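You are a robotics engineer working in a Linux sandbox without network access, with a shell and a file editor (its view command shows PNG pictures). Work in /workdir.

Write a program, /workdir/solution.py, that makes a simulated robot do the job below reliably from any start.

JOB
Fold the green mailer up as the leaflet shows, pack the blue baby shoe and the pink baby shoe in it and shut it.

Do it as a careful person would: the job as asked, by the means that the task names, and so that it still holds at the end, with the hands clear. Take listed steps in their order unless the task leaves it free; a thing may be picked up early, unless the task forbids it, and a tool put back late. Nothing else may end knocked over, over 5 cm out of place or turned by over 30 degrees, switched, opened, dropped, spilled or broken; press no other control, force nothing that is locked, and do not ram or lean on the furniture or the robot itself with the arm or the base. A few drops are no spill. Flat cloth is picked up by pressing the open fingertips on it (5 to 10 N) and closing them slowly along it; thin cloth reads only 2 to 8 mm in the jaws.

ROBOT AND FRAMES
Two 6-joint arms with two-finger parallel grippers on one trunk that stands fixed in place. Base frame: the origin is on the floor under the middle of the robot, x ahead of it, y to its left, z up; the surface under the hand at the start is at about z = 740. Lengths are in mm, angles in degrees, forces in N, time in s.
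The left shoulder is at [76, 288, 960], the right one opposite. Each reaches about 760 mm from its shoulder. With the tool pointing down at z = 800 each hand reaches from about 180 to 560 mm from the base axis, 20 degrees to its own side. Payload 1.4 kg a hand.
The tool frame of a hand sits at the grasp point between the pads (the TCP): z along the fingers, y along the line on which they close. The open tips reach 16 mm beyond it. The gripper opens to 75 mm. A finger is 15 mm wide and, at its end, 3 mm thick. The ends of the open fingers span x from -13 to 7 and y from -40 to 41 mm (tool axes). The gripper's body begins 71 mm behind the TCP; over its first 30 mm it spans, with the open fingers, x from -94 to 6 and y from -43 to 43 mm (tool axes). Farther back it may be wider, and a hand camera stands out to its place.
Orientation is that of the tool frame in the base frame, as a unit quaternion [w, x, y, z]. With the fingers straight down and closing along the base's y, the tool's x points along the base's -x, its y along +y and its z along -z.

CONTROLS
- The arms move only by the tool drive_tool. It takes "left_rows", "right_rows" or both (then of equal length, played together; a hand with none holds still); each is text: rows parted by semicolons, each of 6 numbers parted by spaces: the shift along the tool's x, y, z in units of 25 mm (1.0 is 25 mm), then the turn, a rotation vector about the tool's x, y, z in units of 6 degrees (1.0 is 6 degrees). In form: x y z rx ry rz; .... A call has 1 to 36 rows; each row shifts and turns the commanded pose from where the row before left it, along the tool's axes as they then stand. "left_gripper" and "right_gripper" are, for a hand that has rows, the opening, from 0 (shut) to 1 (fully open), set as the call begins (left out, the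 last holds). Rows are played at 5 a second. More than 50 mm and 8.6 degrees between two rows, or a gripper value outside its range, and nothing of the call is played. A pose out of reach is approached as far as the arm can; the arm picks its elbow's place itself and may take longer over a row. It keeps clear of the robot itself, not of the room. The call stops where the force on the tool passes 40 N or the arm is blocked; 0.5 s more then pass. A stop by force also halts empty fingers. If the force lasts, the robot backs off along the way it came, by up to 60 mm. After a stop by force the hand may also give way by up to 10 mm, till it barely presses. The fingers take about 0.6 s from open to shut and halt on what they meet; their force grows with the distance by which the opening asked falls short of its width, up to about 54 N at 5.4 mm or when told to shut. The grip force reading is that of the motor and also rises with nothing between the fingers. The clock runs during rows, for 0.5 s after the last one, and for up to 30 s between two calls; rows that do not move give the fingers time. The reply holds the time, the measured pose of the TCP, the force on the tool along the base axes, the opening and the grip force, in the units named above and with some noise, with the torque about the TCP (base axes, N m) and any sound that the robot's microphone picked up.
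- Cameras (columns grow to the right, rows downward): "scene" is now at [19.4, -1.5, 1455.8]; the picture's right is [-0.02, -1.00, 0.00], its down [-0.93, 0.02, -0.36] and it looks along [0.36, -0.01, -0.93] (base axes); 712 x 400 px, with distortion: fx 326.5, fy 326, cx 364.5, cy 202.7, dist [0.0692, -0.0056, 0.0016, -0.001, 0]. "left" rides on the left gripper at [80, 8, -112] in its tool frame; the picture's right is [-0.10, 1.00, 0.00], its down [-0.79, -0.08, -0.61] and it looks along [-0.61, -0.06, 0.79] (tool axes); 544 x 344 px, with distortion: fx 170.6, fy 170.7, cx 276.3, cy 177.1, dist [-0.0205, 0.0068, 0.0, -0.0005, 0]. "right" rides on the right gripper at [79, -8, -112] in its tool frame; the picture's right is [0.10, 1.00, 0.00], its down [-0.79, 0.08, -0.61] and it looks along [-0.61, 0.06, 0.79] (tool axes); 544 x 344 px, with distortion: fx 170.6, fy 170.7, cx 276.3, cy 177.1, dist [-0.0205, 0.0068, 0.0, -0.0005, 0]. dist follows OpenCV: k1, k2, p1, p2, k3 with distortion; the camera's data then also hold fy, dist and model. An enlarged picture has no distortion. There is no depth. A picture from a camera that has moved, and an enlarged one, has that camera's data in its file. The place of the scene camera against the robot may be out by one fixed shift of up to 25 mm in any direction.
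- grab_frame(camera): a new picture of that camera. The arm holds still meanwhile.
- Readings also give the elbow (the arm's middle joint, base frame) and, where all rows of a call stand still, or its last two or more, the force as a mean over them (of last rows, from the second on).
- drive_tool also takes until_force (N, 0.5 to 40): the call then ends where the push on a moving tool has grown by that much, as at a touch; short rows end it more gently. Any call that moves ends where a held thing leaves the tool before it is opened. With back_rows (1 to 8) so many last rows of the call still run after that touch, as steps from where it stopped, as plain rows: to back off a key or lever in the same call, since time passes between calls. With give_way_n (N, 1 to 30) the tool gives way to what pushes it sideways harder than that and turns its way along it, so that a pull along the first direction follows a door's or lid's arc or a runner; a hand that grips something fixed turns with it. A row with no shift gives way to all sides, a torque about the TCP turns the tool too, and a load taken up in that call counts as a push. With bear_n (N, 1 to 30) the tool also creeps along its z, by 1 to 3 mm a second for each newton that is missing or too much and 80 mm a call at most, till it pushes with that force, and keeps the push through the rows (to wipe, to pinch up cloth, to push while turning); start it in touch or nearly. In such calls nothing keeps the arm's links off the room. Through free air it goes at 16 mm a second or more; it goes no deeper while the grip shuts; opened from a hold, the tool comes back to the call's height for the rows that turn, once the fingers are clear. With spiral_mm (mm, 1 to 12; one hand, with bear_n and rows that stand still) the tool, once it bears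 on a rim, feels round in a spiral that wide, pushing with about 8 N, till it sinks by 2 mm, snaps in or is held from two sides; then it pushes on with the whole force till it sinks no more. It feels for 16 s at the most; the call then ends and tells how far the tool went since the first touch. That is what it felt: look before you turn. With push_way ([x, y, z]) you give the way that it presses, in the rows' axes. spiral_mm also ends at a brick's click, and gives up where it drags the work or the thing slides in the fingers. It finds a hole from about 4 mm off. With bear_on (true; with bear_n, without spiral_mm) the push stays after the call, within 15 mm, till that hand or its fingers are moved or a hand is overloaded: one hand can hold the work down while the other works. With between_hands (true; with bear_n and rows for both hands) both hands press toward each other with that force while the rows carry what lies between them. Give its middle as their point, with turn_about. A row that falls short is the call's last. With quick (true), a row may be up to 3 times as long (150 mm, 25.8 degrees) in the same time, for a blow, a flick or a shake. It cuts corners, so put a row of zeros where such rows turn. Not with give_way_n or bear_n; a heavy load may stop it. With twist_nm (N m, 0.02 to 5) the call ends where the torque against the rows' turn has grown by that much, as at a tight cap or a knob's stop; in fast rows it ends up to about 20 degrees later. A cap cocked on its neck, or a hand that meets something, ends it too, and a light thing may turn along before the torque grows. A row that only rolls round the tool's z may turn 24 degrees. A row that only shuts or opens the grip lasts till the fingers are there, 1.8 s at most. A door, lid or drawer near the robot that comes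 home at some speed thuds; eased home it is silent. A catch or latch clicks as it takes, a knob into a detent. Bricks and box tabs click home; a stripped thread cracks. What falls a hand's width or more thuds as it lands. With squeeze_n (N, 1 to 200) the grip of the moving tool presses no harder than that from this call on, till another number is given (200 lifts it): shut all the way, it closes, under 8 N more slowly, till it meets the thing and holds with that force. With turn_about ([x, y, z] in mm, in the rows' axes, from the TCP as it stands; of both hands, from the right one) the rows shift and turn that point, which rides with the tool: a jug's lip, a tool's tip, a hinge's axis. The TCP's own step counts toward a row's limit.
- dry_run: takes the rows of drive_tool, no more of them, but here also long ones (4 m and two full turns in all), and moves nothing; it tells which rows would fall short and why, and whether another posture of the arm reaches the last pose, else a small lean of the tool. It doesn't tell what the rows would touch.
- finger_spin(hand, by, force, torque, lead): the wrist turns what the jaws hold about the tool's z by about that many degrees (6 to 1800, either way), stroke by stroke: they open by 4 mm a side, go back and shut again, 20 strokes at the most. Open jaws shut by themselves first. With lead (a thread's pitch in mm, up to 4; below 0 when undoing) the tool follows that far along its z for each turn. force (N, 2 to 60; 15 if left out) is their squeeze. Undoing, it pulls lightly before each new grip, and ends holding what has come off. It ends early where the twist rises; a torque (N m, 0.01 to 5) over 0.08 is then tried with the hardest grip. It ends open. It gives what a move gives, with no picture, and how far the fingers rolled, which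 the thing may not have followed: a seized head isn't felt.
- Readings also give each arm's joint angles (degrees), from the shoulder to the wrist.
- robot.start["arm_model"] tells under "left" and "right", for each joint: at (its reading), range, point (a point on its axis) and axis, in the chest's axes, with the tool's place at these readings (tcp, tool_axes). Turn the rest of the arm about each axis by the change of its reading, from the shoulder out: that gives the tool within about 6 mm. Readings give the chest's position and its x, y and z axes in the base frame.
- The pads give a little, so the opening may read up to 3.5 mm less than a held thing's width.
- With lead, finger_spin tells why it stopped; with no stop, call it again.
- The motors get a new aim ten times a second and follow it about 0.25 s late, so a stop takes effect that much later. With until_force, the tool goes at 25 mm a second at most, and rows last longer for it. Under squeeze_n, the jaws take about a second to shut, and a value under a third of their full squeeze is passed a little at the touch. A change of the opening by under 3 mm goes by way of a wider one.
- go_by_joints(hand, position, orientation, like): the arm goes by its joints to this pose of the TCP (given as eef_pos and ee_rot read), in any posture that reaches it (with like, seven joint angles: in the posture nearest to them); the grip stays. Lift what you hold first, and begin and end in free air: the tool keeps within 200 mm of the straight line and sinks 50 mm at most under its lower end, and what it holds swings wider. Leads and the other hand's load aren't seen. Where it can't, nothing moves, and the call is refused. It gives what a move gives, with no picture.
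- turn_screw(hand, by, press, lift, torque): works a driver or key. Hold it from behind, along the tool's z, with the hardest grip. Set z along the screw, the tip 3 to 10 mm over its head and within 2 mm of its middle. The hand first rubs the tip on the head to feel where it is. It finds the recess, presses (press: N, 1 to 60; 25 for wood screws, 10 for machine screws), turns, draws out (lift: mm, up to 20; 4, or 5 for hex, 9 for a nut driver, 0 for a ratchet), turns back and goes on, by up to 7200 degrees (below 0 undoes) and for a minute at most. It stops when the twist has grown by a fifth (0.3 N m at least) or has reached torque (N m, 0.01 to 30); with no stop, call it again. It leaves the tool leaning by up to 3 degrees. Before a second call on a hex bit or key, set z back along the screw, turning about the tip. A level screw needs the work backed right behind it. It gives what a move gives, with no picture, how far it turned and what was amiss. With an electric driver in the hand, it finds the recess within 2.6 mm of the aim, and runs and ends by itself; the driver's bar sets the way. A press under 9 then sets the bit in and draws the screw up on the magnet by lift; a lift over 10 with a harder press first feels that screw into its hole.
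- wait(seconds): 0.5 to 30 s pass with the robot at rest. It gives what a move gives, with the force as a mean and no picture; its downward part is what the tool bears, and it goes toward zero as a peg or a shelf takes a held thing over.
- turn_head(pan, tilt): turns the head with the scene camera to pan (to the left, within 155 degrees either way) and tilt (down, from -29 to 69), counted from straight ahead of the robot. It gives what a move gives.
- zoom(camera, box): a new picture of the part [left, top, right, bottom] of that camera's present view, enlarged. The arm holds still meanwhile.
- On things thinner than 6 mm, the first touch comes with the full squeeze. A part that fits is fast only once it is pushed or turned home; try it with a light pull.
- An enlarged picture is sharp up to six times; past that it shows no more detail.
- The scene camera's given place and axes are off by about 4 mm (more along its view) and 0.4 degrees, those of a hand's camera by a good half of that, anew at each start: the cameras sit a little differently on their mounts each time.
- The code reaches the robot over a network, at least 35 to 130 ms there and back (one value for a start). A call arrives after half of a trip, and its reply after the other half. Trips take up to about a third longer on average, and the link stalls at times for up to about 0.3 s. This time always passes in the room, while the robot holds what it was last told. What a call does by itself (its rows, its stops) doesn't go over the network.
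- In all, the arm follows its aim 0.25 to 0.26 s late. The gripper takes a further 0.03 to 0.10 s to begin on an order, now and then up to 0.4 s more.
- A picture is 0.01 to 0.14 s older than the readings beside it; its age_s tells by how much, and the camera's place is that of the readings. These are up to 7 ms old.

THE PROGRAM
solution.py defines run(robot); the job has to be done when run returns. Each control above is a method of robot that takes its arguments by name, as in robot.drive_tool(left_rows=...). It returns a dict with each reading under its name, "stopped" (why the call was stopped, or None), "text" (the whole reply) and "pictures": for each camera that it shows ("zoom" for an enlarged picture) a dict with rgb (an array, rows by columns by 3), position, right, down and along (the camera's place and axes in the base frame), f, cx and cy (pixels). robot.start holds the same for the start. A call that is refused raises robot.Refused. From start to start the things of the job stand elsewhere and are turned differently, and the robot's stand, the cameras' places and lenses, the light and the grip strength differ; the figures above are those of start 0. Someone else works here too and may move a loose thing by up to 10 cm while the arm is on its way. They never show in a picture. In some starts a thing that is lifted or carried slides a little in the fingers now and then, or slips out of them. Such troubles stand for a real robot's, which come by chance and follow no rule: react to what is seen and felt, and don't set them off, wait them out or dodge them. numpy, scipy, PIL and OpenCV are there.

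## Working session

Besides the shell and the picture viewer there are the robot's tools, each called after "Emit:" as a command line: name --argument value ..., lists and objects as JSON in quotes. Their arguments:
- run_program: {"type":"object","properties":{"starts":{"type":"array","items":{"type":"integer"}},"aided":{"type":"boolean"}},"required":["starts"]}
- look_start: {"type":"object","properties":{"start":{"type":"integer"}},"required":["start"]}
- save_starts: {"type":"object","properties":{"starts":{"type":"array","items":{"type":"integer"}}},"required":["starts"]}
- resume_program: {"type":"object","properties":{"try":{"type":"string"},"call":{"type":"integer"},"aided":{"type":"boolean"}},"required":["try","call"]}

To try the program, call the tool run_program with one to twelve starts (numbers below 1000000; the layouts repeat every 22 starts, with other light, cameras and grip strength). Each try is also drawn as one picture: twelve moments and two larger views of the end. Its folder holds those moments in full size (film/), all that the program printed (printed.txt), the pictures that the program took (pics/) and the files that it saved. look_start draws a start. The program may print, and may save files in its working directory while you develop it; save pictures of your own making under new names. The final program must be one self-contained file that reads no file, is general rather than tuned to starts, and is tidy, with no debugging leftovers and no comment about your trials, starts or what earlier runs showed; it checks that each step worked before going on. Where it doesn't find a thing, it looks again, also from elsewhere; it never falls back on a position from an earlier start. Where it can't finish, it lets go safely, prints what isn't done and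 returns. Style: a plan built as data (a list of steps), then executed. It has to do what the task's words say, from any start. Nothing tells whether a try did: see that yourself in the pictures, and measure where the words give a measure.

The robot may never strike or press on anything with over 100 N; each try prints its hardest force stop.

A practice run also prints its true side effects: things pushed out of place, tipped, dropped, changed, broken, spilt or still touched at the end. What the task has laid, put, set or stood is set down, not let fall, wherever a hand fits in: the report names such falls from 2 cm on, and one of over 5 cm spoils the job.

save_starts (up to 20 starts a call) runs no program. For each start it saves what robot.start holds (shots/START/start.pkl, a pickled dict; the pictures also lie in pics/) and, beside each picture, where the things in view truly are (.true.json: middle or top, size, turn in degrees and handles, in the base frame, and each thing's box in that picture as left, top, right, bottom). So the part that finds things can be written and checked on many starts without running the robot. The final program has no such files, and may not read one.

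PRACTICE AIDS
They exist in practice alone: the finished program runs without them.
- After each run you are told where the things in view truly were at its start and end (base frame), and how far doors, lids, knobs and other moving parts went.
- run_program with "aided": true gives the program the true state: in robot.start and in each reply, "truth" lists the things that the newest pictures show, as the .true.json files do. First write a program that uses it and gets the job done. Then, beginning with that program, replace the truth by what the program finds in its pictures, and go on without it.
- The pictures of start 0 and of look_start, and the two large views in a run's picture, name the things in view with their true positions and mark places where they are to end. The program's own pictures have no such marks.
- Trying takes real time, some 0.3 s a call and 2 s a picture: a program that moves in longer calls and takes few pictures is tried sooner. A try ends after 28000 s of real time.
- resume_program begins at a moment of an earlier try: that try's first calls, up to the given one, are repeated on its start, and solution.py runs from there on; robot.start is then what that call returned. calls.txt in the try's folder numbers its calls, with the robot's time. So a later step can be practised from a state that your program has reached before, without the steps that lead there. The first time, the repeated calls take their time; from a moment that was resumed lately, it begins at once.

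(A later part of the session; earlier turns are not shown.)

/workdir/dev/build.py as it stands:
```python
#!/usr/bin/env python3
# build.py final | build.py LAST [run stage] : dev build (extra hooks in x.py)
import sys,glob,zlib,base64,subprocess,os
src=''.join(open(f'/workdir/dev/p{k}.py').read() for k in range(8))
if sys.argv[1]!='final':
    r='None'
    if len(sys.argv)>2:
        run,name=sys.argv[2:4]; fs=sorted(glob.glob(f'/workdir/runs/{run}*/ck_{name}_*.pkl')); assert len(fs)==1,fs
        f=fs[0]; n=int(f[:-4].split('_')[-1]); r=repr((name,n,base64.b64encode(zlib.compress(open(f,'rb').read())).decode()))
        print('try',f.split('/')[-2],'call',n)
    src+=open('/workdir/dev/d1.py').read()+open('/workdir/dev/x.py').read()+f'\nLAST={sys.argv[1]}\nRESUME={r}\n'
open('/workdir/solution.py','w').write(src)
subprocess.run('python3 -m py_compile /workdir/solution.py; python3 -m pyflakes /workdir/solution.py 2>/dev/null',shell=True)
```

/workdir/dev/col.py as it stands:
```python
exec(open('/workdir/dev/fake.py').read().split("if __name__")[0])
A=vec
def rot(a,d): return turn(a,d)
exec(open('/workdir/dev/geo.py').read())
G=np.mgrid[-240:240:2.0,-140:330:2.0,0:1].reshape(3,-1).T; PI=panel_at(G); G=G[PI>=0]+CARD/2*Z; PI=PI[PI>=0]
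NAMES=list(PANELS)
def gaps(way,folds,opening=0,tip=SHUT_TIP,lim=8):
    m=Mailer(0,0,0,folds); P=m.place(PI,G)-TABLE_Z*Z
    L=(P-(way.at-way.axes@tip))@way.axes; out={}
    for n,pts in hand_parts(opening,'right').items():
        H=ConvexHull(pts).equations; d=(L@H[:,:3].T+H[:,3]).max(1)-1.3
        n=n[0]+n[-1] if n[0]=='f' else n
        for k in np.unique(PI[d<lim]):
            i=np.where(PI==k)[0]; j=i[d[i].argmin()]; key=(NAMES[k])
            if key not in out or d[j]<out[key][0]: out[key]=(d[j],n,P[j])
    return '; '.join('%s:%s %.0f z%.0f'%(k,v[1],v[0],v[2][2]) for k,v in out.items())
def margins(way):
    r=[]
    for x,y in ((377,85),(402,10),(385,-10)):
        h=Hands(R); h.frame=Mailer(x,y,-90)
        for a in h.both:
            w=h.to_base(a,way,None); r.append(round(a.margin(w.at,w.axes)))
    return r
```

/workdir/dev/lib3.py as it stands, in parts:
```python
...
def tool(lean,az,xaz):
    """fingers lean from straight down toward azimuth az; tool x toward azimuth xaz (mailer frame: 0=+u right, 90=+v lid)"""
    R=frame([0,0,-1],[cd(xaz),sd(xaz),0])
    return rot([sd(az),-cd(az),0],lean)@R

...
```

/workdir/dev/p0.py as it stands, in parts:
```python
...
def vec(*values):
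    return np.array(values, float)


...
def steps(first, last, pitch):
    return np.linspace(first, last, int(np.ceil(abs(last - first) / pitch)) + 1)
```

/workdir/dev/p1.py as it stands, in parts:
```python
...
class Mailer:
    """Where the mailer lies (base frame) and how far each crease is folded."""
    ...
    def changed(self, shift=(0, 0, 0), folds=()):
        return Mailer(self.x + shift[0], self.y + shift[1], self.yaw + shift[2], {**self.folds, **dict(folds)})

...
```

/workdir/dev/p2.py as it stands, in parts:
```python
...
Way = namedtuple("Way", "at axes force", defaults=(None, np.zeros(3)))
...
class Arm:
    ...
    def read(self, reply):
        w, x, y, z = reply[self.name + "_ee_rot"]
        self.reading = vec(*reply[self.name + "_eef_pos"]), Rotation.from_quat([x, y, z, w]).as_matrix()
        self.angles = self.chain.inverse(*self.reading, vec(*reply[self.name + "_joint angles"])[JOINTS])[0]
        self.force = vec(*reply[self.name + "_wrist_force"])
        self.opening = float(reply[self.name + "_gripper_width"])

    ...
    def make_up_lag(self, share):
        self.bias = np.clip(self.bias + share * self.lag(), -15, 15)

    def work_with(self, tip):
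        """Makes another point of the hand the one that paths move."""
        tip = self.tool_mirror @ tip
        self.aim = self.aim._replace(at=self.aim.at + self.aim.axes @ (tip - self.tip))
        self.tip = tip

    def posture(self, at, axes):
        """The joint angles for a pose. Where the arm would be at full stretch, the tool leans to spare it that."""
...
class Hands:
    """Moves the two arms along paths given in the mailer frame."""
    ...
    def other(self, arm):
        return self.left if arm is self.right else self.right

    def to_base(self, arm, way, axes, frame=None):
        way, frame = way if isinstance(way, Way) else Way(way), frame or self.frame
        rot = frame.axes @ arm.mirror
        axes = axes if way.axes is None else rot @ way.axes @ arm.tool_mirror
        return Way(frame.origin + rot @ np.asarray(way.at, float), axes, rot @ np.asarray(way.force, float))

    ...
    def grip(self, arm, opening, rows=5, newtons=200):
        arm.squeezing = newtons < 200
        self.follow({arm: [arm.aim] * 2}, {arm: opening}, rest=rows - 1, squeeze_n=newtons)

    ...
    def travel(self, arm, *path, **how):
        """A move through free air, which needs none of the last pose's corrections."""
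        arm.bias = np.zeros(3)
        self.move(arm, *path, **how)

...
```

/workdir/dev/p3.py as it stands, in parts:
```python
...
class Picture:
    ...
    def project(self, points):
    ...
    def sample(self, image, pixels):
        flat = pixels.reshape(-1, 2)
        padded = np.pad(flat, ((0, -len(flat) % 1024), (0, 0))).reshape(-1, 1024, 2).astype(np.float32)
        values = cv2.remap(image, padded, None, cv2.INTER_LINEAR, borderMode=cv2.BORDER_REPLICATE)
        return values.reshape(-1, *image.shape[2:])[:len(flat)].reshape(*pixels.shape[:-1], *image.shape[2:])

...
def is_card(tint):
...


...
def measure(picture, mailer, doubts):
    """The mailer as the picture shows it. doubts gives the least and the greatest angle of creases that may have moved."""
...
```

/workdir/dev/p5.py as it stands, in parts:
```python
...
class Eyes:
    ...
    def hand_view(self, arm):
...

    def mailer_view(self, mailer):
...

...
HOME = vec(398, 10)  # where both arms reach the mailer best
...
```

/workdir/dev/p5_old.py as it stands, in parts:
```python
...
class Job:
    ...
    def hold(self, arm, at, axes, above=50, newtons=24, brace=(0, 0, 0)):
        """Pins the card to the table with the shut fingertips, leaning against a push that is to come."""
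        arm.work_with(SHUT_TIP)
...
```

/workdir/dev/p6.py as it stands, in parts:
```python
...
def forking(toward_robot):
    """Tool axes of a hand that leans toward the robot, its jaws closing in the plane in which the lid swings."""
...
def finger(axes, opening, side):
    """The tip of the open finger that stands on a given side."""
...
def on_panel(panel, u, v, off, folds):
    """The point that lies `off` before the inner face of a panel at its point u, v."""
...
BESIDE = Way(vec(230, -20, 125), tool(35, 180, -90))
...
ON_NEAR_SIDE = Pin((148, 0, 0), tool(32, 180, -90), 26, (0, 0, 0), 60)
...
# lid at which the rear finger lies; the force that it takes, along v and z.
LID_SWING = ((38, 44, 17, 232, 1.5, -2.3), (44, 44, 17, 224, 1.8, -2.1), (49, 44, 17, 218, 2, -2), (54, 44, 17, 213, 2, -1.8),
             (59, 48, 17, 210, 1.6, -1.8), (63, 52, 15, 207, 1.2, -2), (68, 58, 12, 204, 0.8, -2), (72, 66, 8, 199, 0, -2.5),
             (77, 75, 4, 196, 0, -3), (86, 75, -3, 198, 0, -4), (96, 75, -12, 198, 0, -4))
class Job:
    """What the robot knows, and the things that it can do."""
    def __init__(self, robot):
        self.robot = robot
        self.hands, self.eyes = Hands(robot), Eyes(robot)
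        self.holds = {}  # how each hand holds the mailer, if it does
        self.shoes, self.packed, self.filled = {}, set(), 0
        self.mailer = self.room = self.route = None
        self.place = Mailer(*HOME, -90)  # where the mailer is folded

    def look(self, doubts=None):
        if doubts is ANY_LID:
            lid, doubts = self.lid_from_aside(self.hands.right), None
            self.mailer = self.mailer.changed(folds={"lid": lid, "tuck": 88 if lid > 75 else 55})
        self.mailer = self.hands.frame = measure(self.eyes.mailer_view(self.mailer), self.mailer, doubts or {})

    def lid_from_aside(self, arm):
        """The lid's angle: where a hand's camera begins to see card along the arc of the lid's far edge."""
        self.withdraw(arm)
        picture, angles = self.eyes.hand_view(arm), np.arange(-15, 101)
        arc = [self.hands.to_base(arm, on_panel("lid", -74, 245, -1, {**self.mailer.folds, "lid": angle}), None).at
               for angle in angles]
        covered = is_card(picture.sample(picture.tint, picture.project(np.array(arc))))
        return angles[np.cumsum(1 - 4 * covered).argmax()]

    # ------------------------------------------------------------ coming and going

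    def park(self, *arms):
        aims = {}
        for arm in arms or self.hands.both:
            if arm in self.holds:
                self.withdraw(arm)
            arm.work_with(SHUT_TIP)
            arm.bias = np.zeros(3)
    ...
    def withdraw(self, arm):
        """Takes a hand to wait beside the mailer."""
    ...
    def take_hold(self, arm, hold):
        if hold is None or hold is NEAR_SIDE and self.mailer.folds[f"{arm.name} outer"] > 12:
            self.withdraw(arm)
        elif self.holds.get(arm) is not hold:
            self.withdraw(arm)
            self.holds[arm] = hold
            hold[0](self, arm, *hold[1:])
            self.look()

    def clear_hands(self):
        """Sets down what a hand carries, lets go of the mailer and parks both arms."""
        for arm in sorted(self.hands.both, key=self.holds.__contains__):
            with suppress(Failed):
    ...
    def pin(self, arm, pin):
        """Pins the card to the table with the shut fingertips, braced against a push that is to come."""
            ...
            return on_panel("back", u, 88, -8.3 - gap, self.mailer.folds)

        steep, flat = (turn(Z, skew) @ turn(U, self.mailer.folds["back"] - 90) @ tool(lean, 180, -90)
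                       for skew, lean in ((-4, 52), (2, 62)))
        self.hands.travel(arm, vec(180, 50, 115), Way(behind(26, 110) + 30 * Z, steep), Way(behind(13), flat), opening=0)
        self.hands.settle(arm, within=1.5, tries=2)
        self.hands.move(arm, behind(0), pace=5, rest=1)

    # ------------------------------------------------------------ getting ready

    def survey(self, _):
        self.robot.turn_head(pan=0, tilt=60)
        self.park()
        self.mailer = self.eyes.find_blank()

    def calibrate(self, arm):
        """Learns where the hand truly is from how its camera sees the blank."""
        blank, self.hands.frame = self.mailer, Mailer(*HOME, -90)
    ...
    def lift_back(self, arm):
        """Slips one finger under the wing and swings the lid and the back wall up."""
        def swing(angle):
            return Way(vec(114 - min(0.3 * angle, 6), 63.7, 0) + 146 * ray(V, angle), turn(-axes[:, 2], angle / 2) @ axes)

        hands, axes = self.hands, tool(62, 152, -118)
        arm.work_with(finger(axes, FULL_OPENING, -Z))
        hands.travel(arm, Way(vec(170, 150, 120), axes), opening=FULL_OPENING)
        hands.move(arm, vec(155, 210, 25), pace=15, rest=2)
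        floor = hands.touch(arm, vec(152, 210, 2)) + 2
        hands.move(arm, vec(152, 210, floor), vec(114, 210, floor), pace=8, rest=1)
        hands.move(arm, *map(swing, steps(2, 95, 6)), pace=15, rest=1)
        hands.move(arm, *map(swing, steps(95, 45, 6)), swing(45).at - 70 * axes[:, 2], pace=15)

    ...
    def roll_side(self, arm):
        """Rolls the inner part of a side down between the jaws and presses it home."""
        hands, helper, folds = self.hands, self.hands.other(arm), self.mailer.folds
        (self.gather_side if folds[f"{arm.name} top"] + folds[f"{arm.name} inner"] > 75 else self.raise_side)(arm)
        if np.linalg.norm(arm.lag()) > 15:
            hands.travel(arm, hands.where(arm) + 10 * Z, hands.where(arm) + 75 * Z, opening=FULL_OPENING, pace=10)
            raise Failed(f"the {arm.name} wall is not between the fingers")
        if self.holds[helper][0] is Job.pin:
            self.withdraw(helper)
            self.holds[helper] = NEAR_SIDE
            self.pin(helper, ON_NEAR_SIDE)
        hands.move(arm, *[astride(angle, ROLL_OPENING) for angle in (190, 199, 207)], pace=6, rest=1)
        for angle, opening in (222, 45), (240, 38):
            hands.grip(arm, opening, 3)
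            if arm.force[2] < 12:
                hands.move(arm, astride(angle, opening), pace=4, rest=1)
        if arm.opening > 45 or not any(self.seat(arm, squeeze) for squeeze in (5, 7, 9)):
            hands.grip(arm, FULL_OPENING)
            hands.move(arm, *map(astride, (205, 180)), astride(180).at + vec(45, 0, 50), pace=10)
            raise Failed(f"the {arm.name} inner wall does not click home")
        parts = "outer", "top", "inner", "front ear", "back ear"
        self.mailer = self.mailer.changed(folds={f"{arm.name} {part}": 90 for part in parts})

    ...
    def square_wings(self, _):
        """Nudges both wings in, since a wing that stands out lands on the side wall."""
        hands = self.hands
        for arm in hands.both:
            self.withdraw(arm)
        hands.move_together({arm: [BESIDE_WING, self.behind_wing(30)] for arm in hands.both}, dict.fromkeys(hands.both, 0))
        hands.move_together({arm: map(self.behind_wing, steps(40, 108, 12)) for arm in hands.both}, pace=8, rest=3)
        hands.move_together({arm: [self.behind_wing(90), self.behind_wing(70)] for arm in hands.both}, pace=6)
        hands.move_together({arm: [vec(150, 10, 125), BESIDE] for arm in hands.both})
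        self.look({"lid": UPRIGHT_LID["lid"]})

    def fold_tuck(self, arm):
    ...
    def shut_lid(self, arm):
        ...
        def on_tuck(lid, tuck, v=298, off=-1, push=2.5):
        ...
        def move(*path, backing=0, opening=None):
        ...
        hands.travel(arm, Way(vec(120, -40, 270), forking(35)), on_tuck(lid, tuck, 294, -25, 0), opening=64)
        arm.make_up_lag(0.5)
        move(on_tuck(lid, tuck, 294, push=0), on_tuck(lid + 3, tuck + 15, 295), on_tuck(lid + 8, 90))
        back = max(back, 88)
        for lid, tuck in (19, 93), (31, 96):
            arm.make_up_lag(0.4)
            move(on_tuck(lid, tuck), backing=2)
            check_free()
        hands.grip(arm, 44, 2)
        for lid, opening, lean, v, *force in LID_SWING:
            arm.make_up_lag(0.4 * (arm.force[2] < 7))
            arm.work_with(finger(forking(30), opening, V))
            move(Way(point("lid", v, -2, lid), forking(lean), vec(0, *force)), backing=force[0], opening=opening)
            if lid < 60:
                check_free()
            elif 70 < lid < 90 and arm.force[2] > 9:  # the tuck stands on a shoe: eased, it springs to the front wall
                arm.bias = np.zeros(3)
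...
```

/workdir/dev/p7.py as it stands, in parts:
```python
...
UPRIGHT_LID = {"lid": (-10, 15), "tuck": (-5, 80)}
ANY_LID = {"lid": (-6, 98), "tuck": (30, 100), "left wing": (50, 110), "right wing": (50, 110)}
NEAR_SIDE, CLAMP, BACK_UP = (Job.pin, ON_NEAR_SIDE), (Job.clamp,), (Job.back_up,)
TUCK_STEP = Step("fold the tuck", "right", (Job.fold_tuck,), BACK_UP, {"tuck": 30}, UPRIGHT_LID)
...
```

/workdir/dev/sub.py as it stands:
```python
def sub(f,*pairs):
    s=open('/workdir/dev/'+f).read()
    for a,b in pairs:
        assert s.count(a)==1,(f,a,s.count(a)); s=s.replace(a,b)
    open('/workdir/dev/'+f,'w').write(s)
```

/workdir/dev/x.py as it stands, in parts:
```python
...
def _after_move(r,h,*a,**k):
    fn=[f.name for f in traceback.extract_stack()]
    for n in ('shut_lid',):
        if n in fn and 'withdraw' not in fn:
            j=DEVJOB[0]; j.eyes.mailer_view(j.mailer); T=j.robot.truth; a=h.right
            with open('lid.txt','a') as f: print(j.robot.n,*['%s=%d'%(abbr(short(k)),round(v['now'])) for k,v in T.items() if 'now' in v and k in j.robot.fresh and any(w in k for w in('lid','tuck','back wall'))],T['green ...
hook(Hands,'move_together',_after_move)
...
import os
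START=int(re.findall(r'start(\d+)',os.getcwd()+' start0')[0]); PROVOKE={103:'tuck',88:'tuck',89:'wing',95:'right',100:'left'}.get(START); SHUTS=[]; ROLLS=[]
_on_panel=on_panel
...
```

```bash
cd /workdir/dev; python3 - <<'EOF'
from sub import sub
s=open('p6.py').read()
a=s.index("    def look(self, doubts=None):"); b=s.index("    # ------------------------------------------------------------ coming and going")
s=s[:a]+'''    def look(self, doubts=None):
        if doubts is ANY_LID:
            lid = self.lid_from_aside(self.hands.right)
            self.mailer = self.mailer.changed(folds={"lid": max(lid, 0), "tuck": 88 if lid > 70 else 45})
            doubts = lid < 30 and {"lid": (-5, 35)}
        self.mailer = self.hands.frame = measure(self.eyes.mailer_view(self.mailer), self.mailer, doubts or {})

    def lid_from_aside(self, arm):
        """The lid's angle: where a hand's camera, from two heights, begins to see card along the arc of the far edge."""
        angles, covered = np.arange(-15, 101), True
        arc = np.array([self.hands.to_base(arm, on_panel("lid", -74, 245, -1, {**self.mailer.folds, "lid": angle}), None).at
                        for angle in angles])
        self.withdraw(arm)
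        for way in vec(190, -20, 250), BESIDE:
            self.hands.travel(arm, way, rest=1)
            picture = self.eyes.hand_view(arm)
            covered &= is_card(picture.sample(picture.tint, picture.project(arc)))
        return angles[np.cumsum(1 - 4 * covered).argmax()]

'''+s[b:]
open('p6.py','w').write(s)
sub('p6.py',('''        self.look({"lid": UPRIGHT_LID["lid"]})
''','''        self.mailer = self.mailer.changed(folds={"back": 84, "lid": 0, "tuck": 46})
        self.look()
'''),
('''        hands, helper, folds = self.hands, self.hands.other(arm), self.mailer.folds
        back, lid, tuck = folds["back"], folds["lid"] + folds["back"] - 90, folds["tuck"]
        arm.work_with(finger(forking(30), 64, -V))
        hands.travel(arm, Way(vec(120, -40, 270), forking(35)), on_tuck(lid, tuck, 294, -25, 0), opening=64)
        arm.make_up_lag(0.5)
        move(on_tuck(lid, tuck, 294, push=0), on_tuck(lid + 3, tuck + 15, 295), on_tuck(lid + 8, 90))
        back = max(back, 88)
''','''        hands, helper, back = self.hands, self.hands.other(arm), 84
        if self.lid_limp:
            self.take_hold(helper, PROP_LID)
        arm.work_with(finger(forking(30), 64, -V))
        behind = on_tuck(-3, 35, 294, -19, 0)
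        hands.travel(arm, Way(vec(120, -40, 270), forking(35)), behind.at + vec(0, -18, 32), behind, opening=64)
        arm.make_up_lag(0.5)
        move(on_tuck(-3, 47, 294, push=0), on_tuck(0, 62, 295), on_tuck(5, 90))
        self.take_hold(helper, BACK_UP)
        self.lid_limp, back = True, 88
'''),
('''        self.place = Mailer(*HOME, -90)''','''        self.lid_limp = False
        self.place = Mailer(*HOME, -90)'''),
('''    # ------------------------------------------------------------ getting ready
''','''    def prop_lid(self, arm):
        """Lays the shut fingers before a wing's edge, so that a lid with a limp crease stays up while its tuck is bent."""
        self.hands.travel(arm, Way(vec(170, -25, 160), tool(72, 168, -100)), vec(62, -25, 160), vec(62, -5, 160), opening=0)

    # ------------------------------------------------------------ getting ready
'''),
('''vec(152, 210, floor), vec(114, 210, floor), pace=8, rest=1)
        hands.move(arm, *map(swing, steps(2, 95, 6))''','''vec(152, 210, floor), vec(132, 210, floor), vec(114, 210, floor + 3), pace=8, rest=1)
        hands.move(arm, *map(swing, steps(5, 95, 6))'''),
('''((38, 44, 17, 232, 1.5, -2.3), (44, 44, 17, 224, 1.8, -2.1), (49, 44, 17, 218, 2, -2), (54, 44, 17, 213, 2, -1.8),
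             (59, 48, 17, 210, 1.6, -1.8), (63, 52,''','''((38, 43, 17, 232, 1.8, -2.0), (44, 43, 17, 224, 2, -2), (49, 43, 17, 218, 2, -2), (54, 43, 17, 213, 2, -1.8),
             (59, 47, 17, 210, 1.6, -1.8), (63, 51,'''),
('hands.grip(arm, 44, 2)','hands.grip(arm, LID_SWING[0][1], 2)'))
sub('p7.py',('NEAR_SIDE, CLAMP, BACK_UP = (Job.pin, ON_NEAR_SIDE), (Job.clamp,), (Job.back_up,)','NEAR_SIDE, CLAMP, BACK_UP, PROP_LID = (Job.pin, ON_NEAR_SIDE), (Job.clamp,), (Job.back_up,), (Job.prop_lid,)'))
EOF
./build.py None; cat > t_r.py <<'EOF'
exec(open('col.py').read())
F={'back':87,'front':87}
for s in('left','right'): F.update({s+' outer':90,s+' top':78,s+' inner':102,s+' front ear':90,s+' back ear':90,s+' wing':90})
for b,lid,t in ((84,0,40),(88,0,60),(88,5,90),(88,12,95)):
    f={**F,'back':b,'lid':lid,'tuck':t}
    w=Way(vec(62,-5,160),tool(72,168,-100)); print(b,lid,gaps(w,f,lim=14),margins(w))
h=Hands(R)
for x,y in ((390,100),(415,10),(400,100)):
    h.frame=Mailer(x,y,-90); a=h.right; a.work_with(finger(forking(30),64,-V))
    p=on_panel('tuck',0,294,-19,{'back':84,'lid':3,'tuck':35})
    for q in (p,p+vec(0,-18,32),vec(0,67,238)):
        w=h.to_base(a,Way(q,forking(35)),None); print(q,a.posture(w.at,w.axes))
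EOF
python3 t_r.py; grep -h "fold the tuck" ../runs/095*/log.txt ../runs/092*/log.txt | cut -c1-150 | sed 's/.*d(/d(/' | tr '\n' ';'
```

```text
84 0 right wing:f0 7 z173 [17, 38, 25, 27, 28, 25]
88 0 right wing:f0 -2 z168 [17, 38, 25, 27, 28, 25]
88 5 right wing:f0 -4 z162 [17, 38, 25, 27, 28, 25]
88 12 tuck:f0 10 z179; right wing:f0 -4 z162 [17, 38, 25, 27, 28, 25]
[  0.   75.3 235.8] [ 49.   44.1  47.2  49.6  99.7 -51.1]
[  0.   57.3 267.8] [ 50.6  43.2  41.2  56.7 100.7 -49.9]
[  0.  67. 238.] [ 49.7  42.3  49.8  48.9 100.2 -50.6]
[  0.   75.3 235.8] [ 39.1  30.2  70.2  39.6  93.4 -58.8]
[  0.   57.3 267.8] [ 40.6  27.5  66.9  45.7  94.4 -57.7]
[  0.  67. 238.] [ 39.8  28.6  72.1  39.4  93.8 -58.3]
[  0.   75.3 235.8] [ 48.2  46.7  42.6  51.4  99.2 -51.8]
[  0.   57.3 267.8] [ 49.7  46.2  35.9  58.9 100.2 -50.6]
[  0.  67. 238.] [ 48.9  44.7  45.6  50.5  99.6 -51.3]
d(-7,2,-1) lid=2/-1 tuc=46/0 Rwin=104/92;d(9,-6,-1) lid=2/-0 tuc=66/0 Rwin=107/91;d(5,-9,1) lid=2/-0 tuc=49/0;d(-9,4,1) bac=82/84 lid=4/-0 tuc=49/0 Rwin=101/96;d(-10,10,-0) lid=3/-0 tuc=49/0 Rwin=101/96;d(-12,5,-0) lid=5/0 tuc=50/0 Rwin=104/94;d(2,-5,-0) lid=4/-0 tuc=63/0 Rwin=95/94;d(-10,-9,0) tuc=49/0 Rwin=101/96;d(-16,3,0) lid=2/-0 tuc=50/0 Rwin=98/94;d(7,-0,0) lid=5/-0 tuc=43/0 Rwin=110/93;d(5,12,-0) lid=-1/-0 tuc=50/0 Rwin=92/91 Rtop=90/77;d(5,6,-0) lid=1/-0 tuc=49/0 Rwin=104/93;d(-5,11,-0) bac=89/84 tuc=52/0 Rwin=104/92;d(-9,5,0) lid=2/-1 tuc=52/0 Rwin=101/95;d(3,1,1) tuc=51/0 Rwin=79/78;d(-0,-6,0) tuc=48/0 Rwin=110/93;d(-0,-2,0) lid=1/-0 tuc=50/0 Rwin=104/94;d(8,7,-0) lid=3/-0 tuc=43/0 Rwin=110/93;d(-3,5,0) lid=3/-0 tuc=43/0 Rwin=101/94;d(-10,-10,0) lid=1/0 tuc=49/0 Rwin=79/78;d(-12,-8,-1) lid=1/-0 tuc=48/0 Rwin=110/94;d(3,-3,0) lid=1/-1 tuc=48/0;
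```

```bash
cd /workdir/dev; python3 - <<'EOF'
from sub import sub
sub('p6.py',('''        elif self.holds.get(arm) is not hold:
            self.withdraw(arm)
            self.holds[arm] = hold
            hold[0](self, arm, *hold[1:])
            self.look()
''','''        elif self.holds.get(arm) is not hold:
            self.change_hold(arm, hold)
            self.look()

    def change_hold(self, arm, hold):
        self.withdraw(arm)
        self.holds[arm] = hold
        hold[0](self, arm, *hold[1:])
'''),
('''            self.withdraw(helper)
            self.holds[helper] = NEAR_SIDE
            self.pin(helper, ON_NEAR_SIDE)
''','''            self.change_hold(helper, NEAR_SIDE)
'''),
('self.take_hold(helper, PROP_LID)','self.change_hold(helper, PROP_LID)'),
('''        self.take_hold(helper, BACK_UP)
''','''        if self.lid_limp:
            self.change_hold(helper, BACK_UP)
'''))
sub('x.py',("{103:'tuck',88:'tuck',89:'wing',95:'right',100:'left'}","{111:'tuck',114:'tuck'}"),
("print(j.robot.n,*[","print(j.robot.n,*["))
EOF
./build.py None; cat fake.py; sed -n '/def shut_lid/,$p' p6.py
```

```text
# offline kinematic stand-in for the robot: runs the fold steps, records IK margins and hand poses
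import pickle,sys,time
for f in ('p0','p1','p2','p3','p4','p5','p6','p7'): exec(open(f'/workdir/dev/{f}.py').read())
np.set_printoptions(precision=1, suppress=True, linewidth=200)
S=pickle.load(open('/workdir/shots/12/start.pkl','rb'))
AFTER={'right inner':15,'left inner':15,'left wing':15,'front':30}
class FakeHands(Hands):
    def drive(s,rows,extra):
        for a in s.both:
            if a.name+'_gripper' in extra: a.opening=max(extra[a.name+'_gripper']*75,40 if extra.get('squeeze_n')==20 else 9 if extra.get('squeeze_n')==5 else 0)
        for a in rows:
            a.angles=a.told_angles; a.reading=a.told; a.force=-a.aim.force+(5*Z if s.aimed(a)[2]<4 and not a.aim.force.any() else 0)
        if extra.get('pace')==4 or True: s.heard+='click'
    def wait(s,t): pass
    def renew(s,a): pass
LOG=[]; cur=[None]
def row_to(self,way):
    q,m=self.true_chain.inverse(way.at-way.axes@self.tip,way.axes,self.told_angles)
    if m>-90: self.told_angles=q
    self.told=self.chain.forward(self.told_angles)[:2]
    j=np.argmin(np.minimum(q-self.chain.limits[:,0],self.chain.limits[:,1]-q))
    LOG.append((cur[0],self.name,m,j,way.at-way.axes@self.tip,way.axes,self.opening,dict(cur[1].mailer.folds))); return np.zeros(6)
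Arm.row_to=row_to
class R: start=S
def play(x,y,yaw=-90):
    LOG.clear(); job=Job(R); job.hands=FakeHands(R); job.mailer=job.hands.frame=Mailer(x,y,yaw); job.place=Mailer(x,y,-90); cur[:]=['park',job]; job.park()
    job.look=lambda d=None: setattr(job.hands,'frame',job.mailer)
    for stage in PLAN[4:]:
        for step in stage:
            if not (step.watch or step.name.startswith("square")): continue
            if not step.hand: cur[0]=step.name; step.work[0](job,None); continue
            if step.name=="raise the lid": job.mailer=job.mailer.changed(folds={"lid":57})
            cur[0]=step.name; arm=getattr(job.hands,step.hand)
            job.withdraw(arm); job.take_hold(job.hands.other(arm),step.hold); step.work[0](job,arm,*step.work[1:]); job.withdraw(arm)
            new={k:{10:15,9:15,20:30,25:35,70:87,80:88,84:88,78:90,65:91,30:50,88:92}[v] for k,v in step.least.items()}
            job.mailer=job.mailer.changed(folds={**new,**{k:0 for k in step.most}})
    return job
def worst():
    W={}
    for n,a,m,j,at,*_ in LOG:
        if m<W.get(n,(999,))[0]: W[n]=(round(m),a[0],j+1,at)
    return W
if __name__=='__main__':
    t=time.time(); play(402,10); print(len(LOG),time.time()-t)
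    for k,v in worst().items(): print('%-55s'%k,*v)
    def shut_lid(self, arm):
        """Forks the corner of lid and tuck, swings it down, steers the tuck behind the front wall and presses the lid."""
        def point(panel, v, off, lid, tuck=0):
            return on_panel(panel, 0, v, off, {"back": back, "lid": lid + 90 - back, "tuck": tuck})

        def on_tuck(lid, tuck, v=298, off=-1, push=2.5):
            return Way(point("tuck", v, off, lid, tuck), forking(np.interp(lid, (8, 30), (35, 17))), push * ray(V, lid - 105))

        def move(*path, backing=0, opening=None):
            hands.move_together({arm: path, helper: [Way(hands.aimed(helper), None, -backing * V)]},
                                opening and {arm: opening}, pace=5, rest=1)

        def check_free():
            if arm.force[2] > 12 or (hands.where(arm) - hands.aimed(arm))[1] > 17:
                hands.travel(arm, Way(hands.where(arm) + 10 * Z, forking(42)), vec(0, -65, 255), vec(120, -40, 270),
                             opening=FULL_OPENING, pace=10)
                self.mailer = self.mailer.changed(folds={"left wing": 60, "right wing": 60})
                raise Failed("the lid sticks")

        hands, helper, back = self.hands, self.hands.other(arm), 84
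        if self.lid_limp:
            self.change_hold(helper, PROP_LID)
        arm.work_with(finger(forking(30), 64, -V))
        behind = on_tuck(-3, 35, 294, -19, 0)
        hands.travel(arm, Way(vec(120, -40, 270), forking(35)), behind.at + vec(0, -18, 32), behind, opening=64)
        arm.make_up_lag(0.5)
        move(on_tuck(-3, 47, 294, push=0), on_tuck(0, 62, 295), on_tuck(5, 90))
        if self.lid_limp:
            self.change_hold(helper, BACK_UP)
        self.lid_limp, back = True, 88
        for lid, tuck in (19, 93), (31, 96):
            arm.make_up_lag(0.4)
            move(on_tuck(lid, tuck), backing=2)
            check_free()
        hands.grip(arm, LID_SWING[0][1], 2)
        for lid, opening, lean, v, *force in LID_SWING:
            arm.make_up_lag(0.4 * (arm.force[2] < 7))
            arm.work_with(finger(forking(30), opening, V))
            move(Way(point("lid", v, -2, lid), forking(lean), vec(0, *force)), backing=force[0], opening=opening)
            if lid < 60:
                check_free()
            elif 70 < lid < 90 and arm.force[2] > 9:  # the tuck stands on a shoe: eased, it springs to the front wall
                arm.bias = np.zeros(3)
                move(hands.where(arm) + 5 * Z)
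        hands.wait(10)
        hands.move(helper, hands.aimed(helper) + 15 * V)
        hands.move(arm, hands.aimed(arm) + 10 * Z, vec(0, 10, 150), Way(vec(0, 10, 200), forking(10)), vec(150, 0, 200), pace=12)
        self.withdraw(helper)
        self.mailer = self.mailer.changed(folds={"back": back, "lid": 180 - back, "tuck": 88})

    def raise_lid(self, arm):
        """Lifts a lid that hangs half shut by its tuck, and holds it back until it stays up."""
        def swing(lid, tuck):
            return Way(on_panel("tuck", 54, 288, 19, {**folds, "lid": lid, "tuck": tuck}), tool(72, 168, -100))

        hands, folds = self.hands, self.mailer.folds
        start, end = swing(folds["lid"] + 2, folds["tuck"]), swing(20, folds["tuck"] - 10)
        hands.travel(arm, Way(start.at + 110 * U, start.axes), start, opening=0, pace=15)
        hands.move(arm, *[swing(lid, folds["tuck"] - 20) for lid in steps(folds["lid"], -22, 6)], pace=12, rest=1)
        hands.wait(10)
        hands.move(arm, swing(0, folds["tuck"] - 15), end, end.at + 110 * U, pace=12)
```

```bash
cd /workdir/dev; python3 fake.py | tail -8; ./build.py None
```

```text
Traceback (most recent call last):
  File "/workdir/dev/fake.py", line 44, in <module>
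    t=time.time(); play(402,10); print(len(LOG),time.time()-t)
                   ~~~~^^^^^^^^
  File "/workdir/dev/fake.py", line 35, in play
    new={k:{10:15,9:15,20:30,25:35,70:87,80:88,84:88,78:90,65:91,30:50,88:92}[v] for k,v in step.least.items()}
           ~~~~~~~~~~~~~~~~~~~~~~~~~~~~~~~~~~~~~~~~~~~~~~~~~~~~~~~~~~~~~~~~~~^^^
KeyError: 86
```

Emit:
run_program --starts '[112,113,114,116,118,123,124,127,129,131,125,111]' --aided true

```text
start 112: the program ran to its end; ended at 1286 s after 676 calls; force stops 0; side effects: none; picture: runs/096_start112/film.png
truly, at the start (base frame, mm): green mailer middle [507.0, 203.0, 741.0], turned 171.0 degrees; blue baby shoe middle [492.0, 495.0, 768.0], turned 13.0 degrees; green mailer inside top [506.0, 199.0, 743.0], turned 171.0 degrees; pink baby shoe middle [348.0, -257.0, 768.0], turned -145.0 degrees; green mailer right inner wall middle [305.0, 235.0, 741.0], turned to 0.0 degrees (shut 90.0, open 0.0); yellow duster middle [405.0, -500.0, 757.0]; green mailer right wall top middle [344.0, 229.0, 741.0], turned to 0.0 degrees (shut 90.0, open 0.0); green mailer right outer wall middle [384.0, 223.0, 741.0], turned to 0.0 degrees (shut 90.0, open 0.0); green mailer right front ear middle [410.0, 319.0, 741.0], turned to -0.0 degrees (shut 90.0, open 0.0); green mailer right back ear middle [379.0, 123.0, 741.0], turned to 0.0 degrees (shut 90.0, open 0.0); green mailer front wall middle [523.0, 302.0, 741.0], turned to 0.0 degrees (shut 90.0, open 0.0); green mailer back wall middle [491.0, 104.0, 741.0], turned to -0.0 degrees (shut 90.0, open 0.0); green mailer right lid wing middle [372.0, 22.0, 741.0], turned to 0.0 degrees (shut 90.0, open 0.0); green mailer lid middle [475.0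, 6.0, 741.0], turned to -0.0 degrees (shut 90.0, open 0.0); green mailer tuck flap middle [460.0, -88.0, 741.0], turned to -0.0 degrees (shut 90.0, open 0.0); green mailer left outer wall middle [630.0, 183.0, 741.0], turned to 0.0 degrees (shut 90.0, open 0.0)
truly, at the end (base frame, mm): green mailer middle [404.0, 9.0, 741.0], turned -90.0 degrees; blue baby shoe middle [431.0, 9.0, 771.0], turned -90.0 degrees; green mailer inside top [408.0, 9.0, 743.0], turned -90.0 degrees; pink baby shoe middle [383.0, 12.0, 771.0], turned -93.0 degrees; yellow duster middle [405.0, -500.0, 757.0]; green mailer left wall top middle [404.0, 94.0, 815.0], turned to 77.7 degrees (shut 90.0, open 0.0); green mailer left front ear middle [368.0, 93.0, 778.0], turned to 89.6 degrees (shut 90.0, open 0.0); green mailer left outer wall middle [404.0, 97.0, 778.0], turned to 89.7 degrees (shut 90.0, open 0.0); green mailer right wall top middle [405.0, -77.0, 815.0], turned to 75.5 degrees (shut 90.0, open 0.0); green mailer left inner wall middle [404.0, 90.0, 780.0], turned to 101.6 degrees (shut 90.0, open 0.0); green mailer left lid wing middle [408.0, 84.0, 785.0], turned to 92.4 degrees (shut 90.0, open 0.0); green mailer right front ear middle [369.0, -77.0, 778.0], turned to 89.6 degrees (shut 90.0, open 0.0); green mailer left back ear middle [440.0, 94.0, 777.0], turned to 89.6 degrees (shut 90.0, open 0.0); green mailer right outer wall middle [405.0, -80.0, 778.0], turned to 89.8 degrees (shut 90.0, open 0.0); green mailer right inner wall middle [405.0, -73.0, 780.0], turned to 103.8 degrees (shut 90.0, open 0.0); green mailer right lid wing middle [408.0, -67.0, 785.0], turned to 93.8 degrees (shut 90.0, open 0.0)
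truly, parts that move: green mailer right inner wall turns from 90 (shut) to 0 (open) degrees: 0 at the start, 0 to 137.2 on the way, 103.8 at the end; green mailer right wall top turns from 90 (shut) to 0 (open) degrees: 0 at the start, -0.1 to 80.3 on the way, 75.5 at the end; green mailer right outer wall turns from 90 (shut) to 0 (open) degrees: 0 at the start, -0.1 to 90.4 on the way, 89.8 at the end; green mailer right front ear turns from 90 (shut) to 0 (open) degrees: -0 at the start, -27 to 155.8 on the way, 89.6 at the end; green mailer right back ear turns from 90 (shut) to 0 (open) degrees: 0 at the start, -16.7 to 151.1 on the way, 89.6 at the end; green mailer front wall turns from 90 (shut) to 0 (open) degrees: 0 at the start, -0.1 to 147.7 on the way, 88.3 at the end; green mailer back wall turns from 90 (shut) to 0 (open) degrees: -0 at the start, -0.1 to 143.7 on the way, 88.9 at the end; green mailer right lid wing turns from 90 (shut) to 0 (open) degrees: 0 at the start, 0 to 157.4 on the way, 93.8 at the end
Trouble in the step 'lift the edge of the front flap': it measures front 6 degrees.

start 113: the program ran to its end; ended at 1328 s after 673 calls; force stops 0; side effects: none; picture: runs/096_start113/film.png
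truly, at the start (base frame, mm): green mailer middle [488.0, -71.0, 741.0], turned 53.0 degrees; blue baby shoe middle [442.0, 264.0, 768.0], turned -112.0 degrees; green mailer inside top [484.0, -68.0, 743.0], turned 53.0 degrees; pink baby shoe middle [348.0, -352.0, 768.0], turned -164.0 degrees; green mailer left inner wall middle [365.0, -234.0, 741.0], turned to 0.0 degrees (shut 90.0, open 0.0); green mailer left wall top middle [389.0, -203.0, 741.0], turned to 0.0 degrees (shut 90.0, open 0.0); green mailer left outer wall middle [413.0, -171.0, 741.0], turned to 0.0 degrees (shut 90.0, open 0.0); green mailer left back ear middle [340.0, -102.0, 741.0], turned to 0.0 degrees (shut 90.0, open 0.0); green mailer left front ear middle [499.0, -221.0, 741.0], turned to -0.0 degrees (shut 90.0, open 0.0); green mailer left lid wing middle [265.0, -35.0, 741.0], turned to 0.0 degrees (shut 90.0, open 0.0); green mailer back wall middle [407.0, -10.0, 741.0], turned to -0.0 degrees (shut 90.0, open 0.0); green mailer front wall middle [568.0, -131.0, 741.0], turned to 0.0 degrees (shut 90.0, open 0.0); green mailer lid middle [328.0, 49.0, 741.0], turned to -0.0 degrees (shut 90.0, open 0.0); green mailer right outer wall middle [562.0, 30.0, 741.0], turned to 0.0 degrees (shut 90.0, open 0.0); green mailer right back ear middle [476.0, 80.0, 741.0], turned to 0.0 degrees (shut 90.0, open 0.0); green mailer right front ear middle [635.0, -39.0, 741.0], turned to -0.0 degrees (shut 90.0, open 0.0)
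truly, at the end (base frame, mm): green mailer middle [404.0, 12.0, 741.0], turned -90.0 degrees; blue baby shoe middle [430.0, 6.0, 771.0], turned 88.0 degrees; green mailer inside top [408.0, 12.0, 743.0], turned -90.0 degrees; yellow duster middle [405.0, -650.0, 757.0]; green mailer left wall top middle [404.0, 97.0, 815.0], turned to 77.1 degrees (shut 90.0, open 0.0); green mailer left front ear middle [368.0, 97.0, 778.0], turned to 89.6 degrees (shut 90.0, open 0.0); green mailer right wall top middle [403.0, -73.0, 815.0], turned to 75.7 degrees (shut 90.0, open 0.0); green mailer right front ear middle [367.0, -73.0, 778.0], turned to 89.6 degrees (shut 90.0, open 0.0); green mailer left outer wall middle [404.0, 100.0, 778.0], turned to 89.7 degrees (shut 90.0, open 0.0); green mailer left inner wall middle [404.0, 93.0, 780.0], turned to 102.2 degrees (shut 90.0, open 0.0); green mailer right outer wall middle [403.0, -77.0, 778.0], turned to 89.8 degrees (shut 90.0, open 0.0); green mailer left lid wing middle [409.0, 88.0, 785.0], turned to 90.8 degrees (shut 90.0, open 0.0); green mailer right inner wall middle [403.0, -70.0, 780.0], turned to 103.5 degrees (shut 90.0, open 0.0); green mailer right lid wing middle [407.0, -64.0, 785.0], turned to 93.2 degrees (shut 90.0, open 0.0); green mailer left back ear middle [440.0, 97.0, 778.0], turned to 89.6 degrees (shut 90.0, open 0.0); green mailer right back ear middle [439.0, -74.0, 778.0], turned to 89.6 degrees (shut 90.0, open 0.0)
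truly, parts that move: green mailer left inner wall turns from 90 (shut) to 0 (open) degrees: 0 at the start, -0.2 to 137.3 on the way, 102.2 at the end; green mailer left wall top turns from 90 (shut) to 0 (open) degrees: 0 at the start, -0.4 to 80.4 on the way, 77.1 at the end; green mailer left outer wall turns from 90 (shut) to 0 (open) degrees: 0 at the start, -0.1 to 90.4 on the way, 89.7 at the end; green mailer left back ear turns from 90 (shut) to 0 (open) degrees: 0 at the start, -16.5 to 150.3 on the way, 89.6 at the end; green mailer left front ear turns from 90 (shut) to 0 (open) degrees: -0 at the start, -24.2 to 155.1 on the way, 89.6 at the end; green mailer left lid wing turns from 90 (shut) to 0 (open) degrees: 0 at the start, -10.4 to 152.3 on the way, 90.8 at the end; green mailer back wall turns from 90 (shut) to 0 (open) degrees: -0 at the start, -0.1 to 143.6 on the way, 88.2 at the end; green mailer front wall turns from 90 (shut) to 0 (open) degrees: 0 at the start, 0 to 146.8 on the way, 87.7 at the end
Trouble in the step 'lift the edge of the front flap': it measures front 5 degrees.

start 114: the program ran to its end; ended at 1490 s after 794 calls; force stops 1, the hardest at 40 N; side effects: none; picture: runs/096_start114/film.png
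truly, at the start (base frame, mm): green mailer middle [342.0, -60.0, 741.0], turned -54.0 degrees; blue baby shoe middle [546.0, 338.0, 768.0], turned 73.0 degrees; green mailer inside top [346.0, -57.0, 743.0], turned -54.0 degrees; pink baby shoe middle [312.0, -332.0, 768.0], turned -64.0 degrees; green mailer right front ear middle [329.0, -210.0, 741.0], turned to -0.0 degrees (shut 90.0, open 0.0); green mailer right wall top middle [440.0, -193.0, 741.0], turned to 0.0 degrees (shut 90.0, open 0.0); green mailer right outer wall middle [416.0, -161.0, 741.0], turned to -0.0 degrees (shut 90.0, open 0.0); green mailer right inner wall middle [463.0, -225.0, 741.0], turned to 0.0 degrees (shut 90.0, open 0.0); green mailer front wall middle [261.0, -119.0, 741.0], turned to 0.0 degrees (shut 90.0, open 0.0); green mailer right back ear middle [490.0, -93.0, 741.0], turned to 0.0 degrees (shut 90.0, open 0.0); green mailer back wall middle [424.0, 0.0, 741.0], turned to -0.0 degrees (shut 90.0, open 0.0); green mailer left front ear middle [195.0, -26.0, 741.0], turned to -0.0 degrees (shut 90.0, open 0.0); green mailer left outer wall middle [269.0, 41.0, 741.0], turned to 0.0 degrees (shut 90.0, open 0.0); green mailer right lid wing middle [566.0, -26.0, 741.0], turned to 0.0 degrees (shut 90.0, open 0.0); leaflet middle [639.0, -423.0, 873.0], turned -83.0 degrees; yellow duster middle [355.0, -550.0, 757.0]
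truly, at the end (base frame, mm): green mailer middle [405.0, 84.0, 741.0], turned -90.0 degrees; blue baby shoe middle [432.0, 78.0, 771.0], turned 94.0 degrees; green mailer inside top [409.0, 84.0, 743.0], turned -90.0 degrees; pink baby shoe middle [379.0, 82.0, 771.0], turned 92.0 degrees; yellow duster middle [355.0, -550.0, 757.0]; green mailer left wall top middle [405.0, 169.0, 815.0], turned to 77.4 degrees (shut 90.0, open 0.0); green mailer left lid wing middle [403.0, 161.0, 828.0], turned to 89.1 degrees (shut 90.0, open 0.0); green mailer left front ear middle [368.0, 169.0, 778.0], turned to 89.6 degrees (shut 90.0, open 0.0); green mailer left outer wall middle [405.0, 172.0, 778.0], turned to 89.7 degrees (shut 90.0, open 0.0); green mailer left inner wall middle [405.0, 165.0, 780.0], turned to 101.9 degrees (shut 90.0, open 0.0); green mailer left back ear middle [440.0, 169.0, 777.0], turned to 89.6 degrees (shut 90.0, open 0.0); green mailer tuck flap middle [337.0, 83.0, 882.0], turned to 42.5 degrees (shut 90.0, open 0.0); leaflet middle [639.0, -423.0, 873.0], turned -83.0 degrees; green mailer lid middle [420.0, 84.0, 851.0], turned to 56.2 degrees (shut 90.0, open 0.0); green mailer front wall middle [340.0, 83.0, 778.0], turned to 87.9 degrees (shut 90.0, open 0.0)
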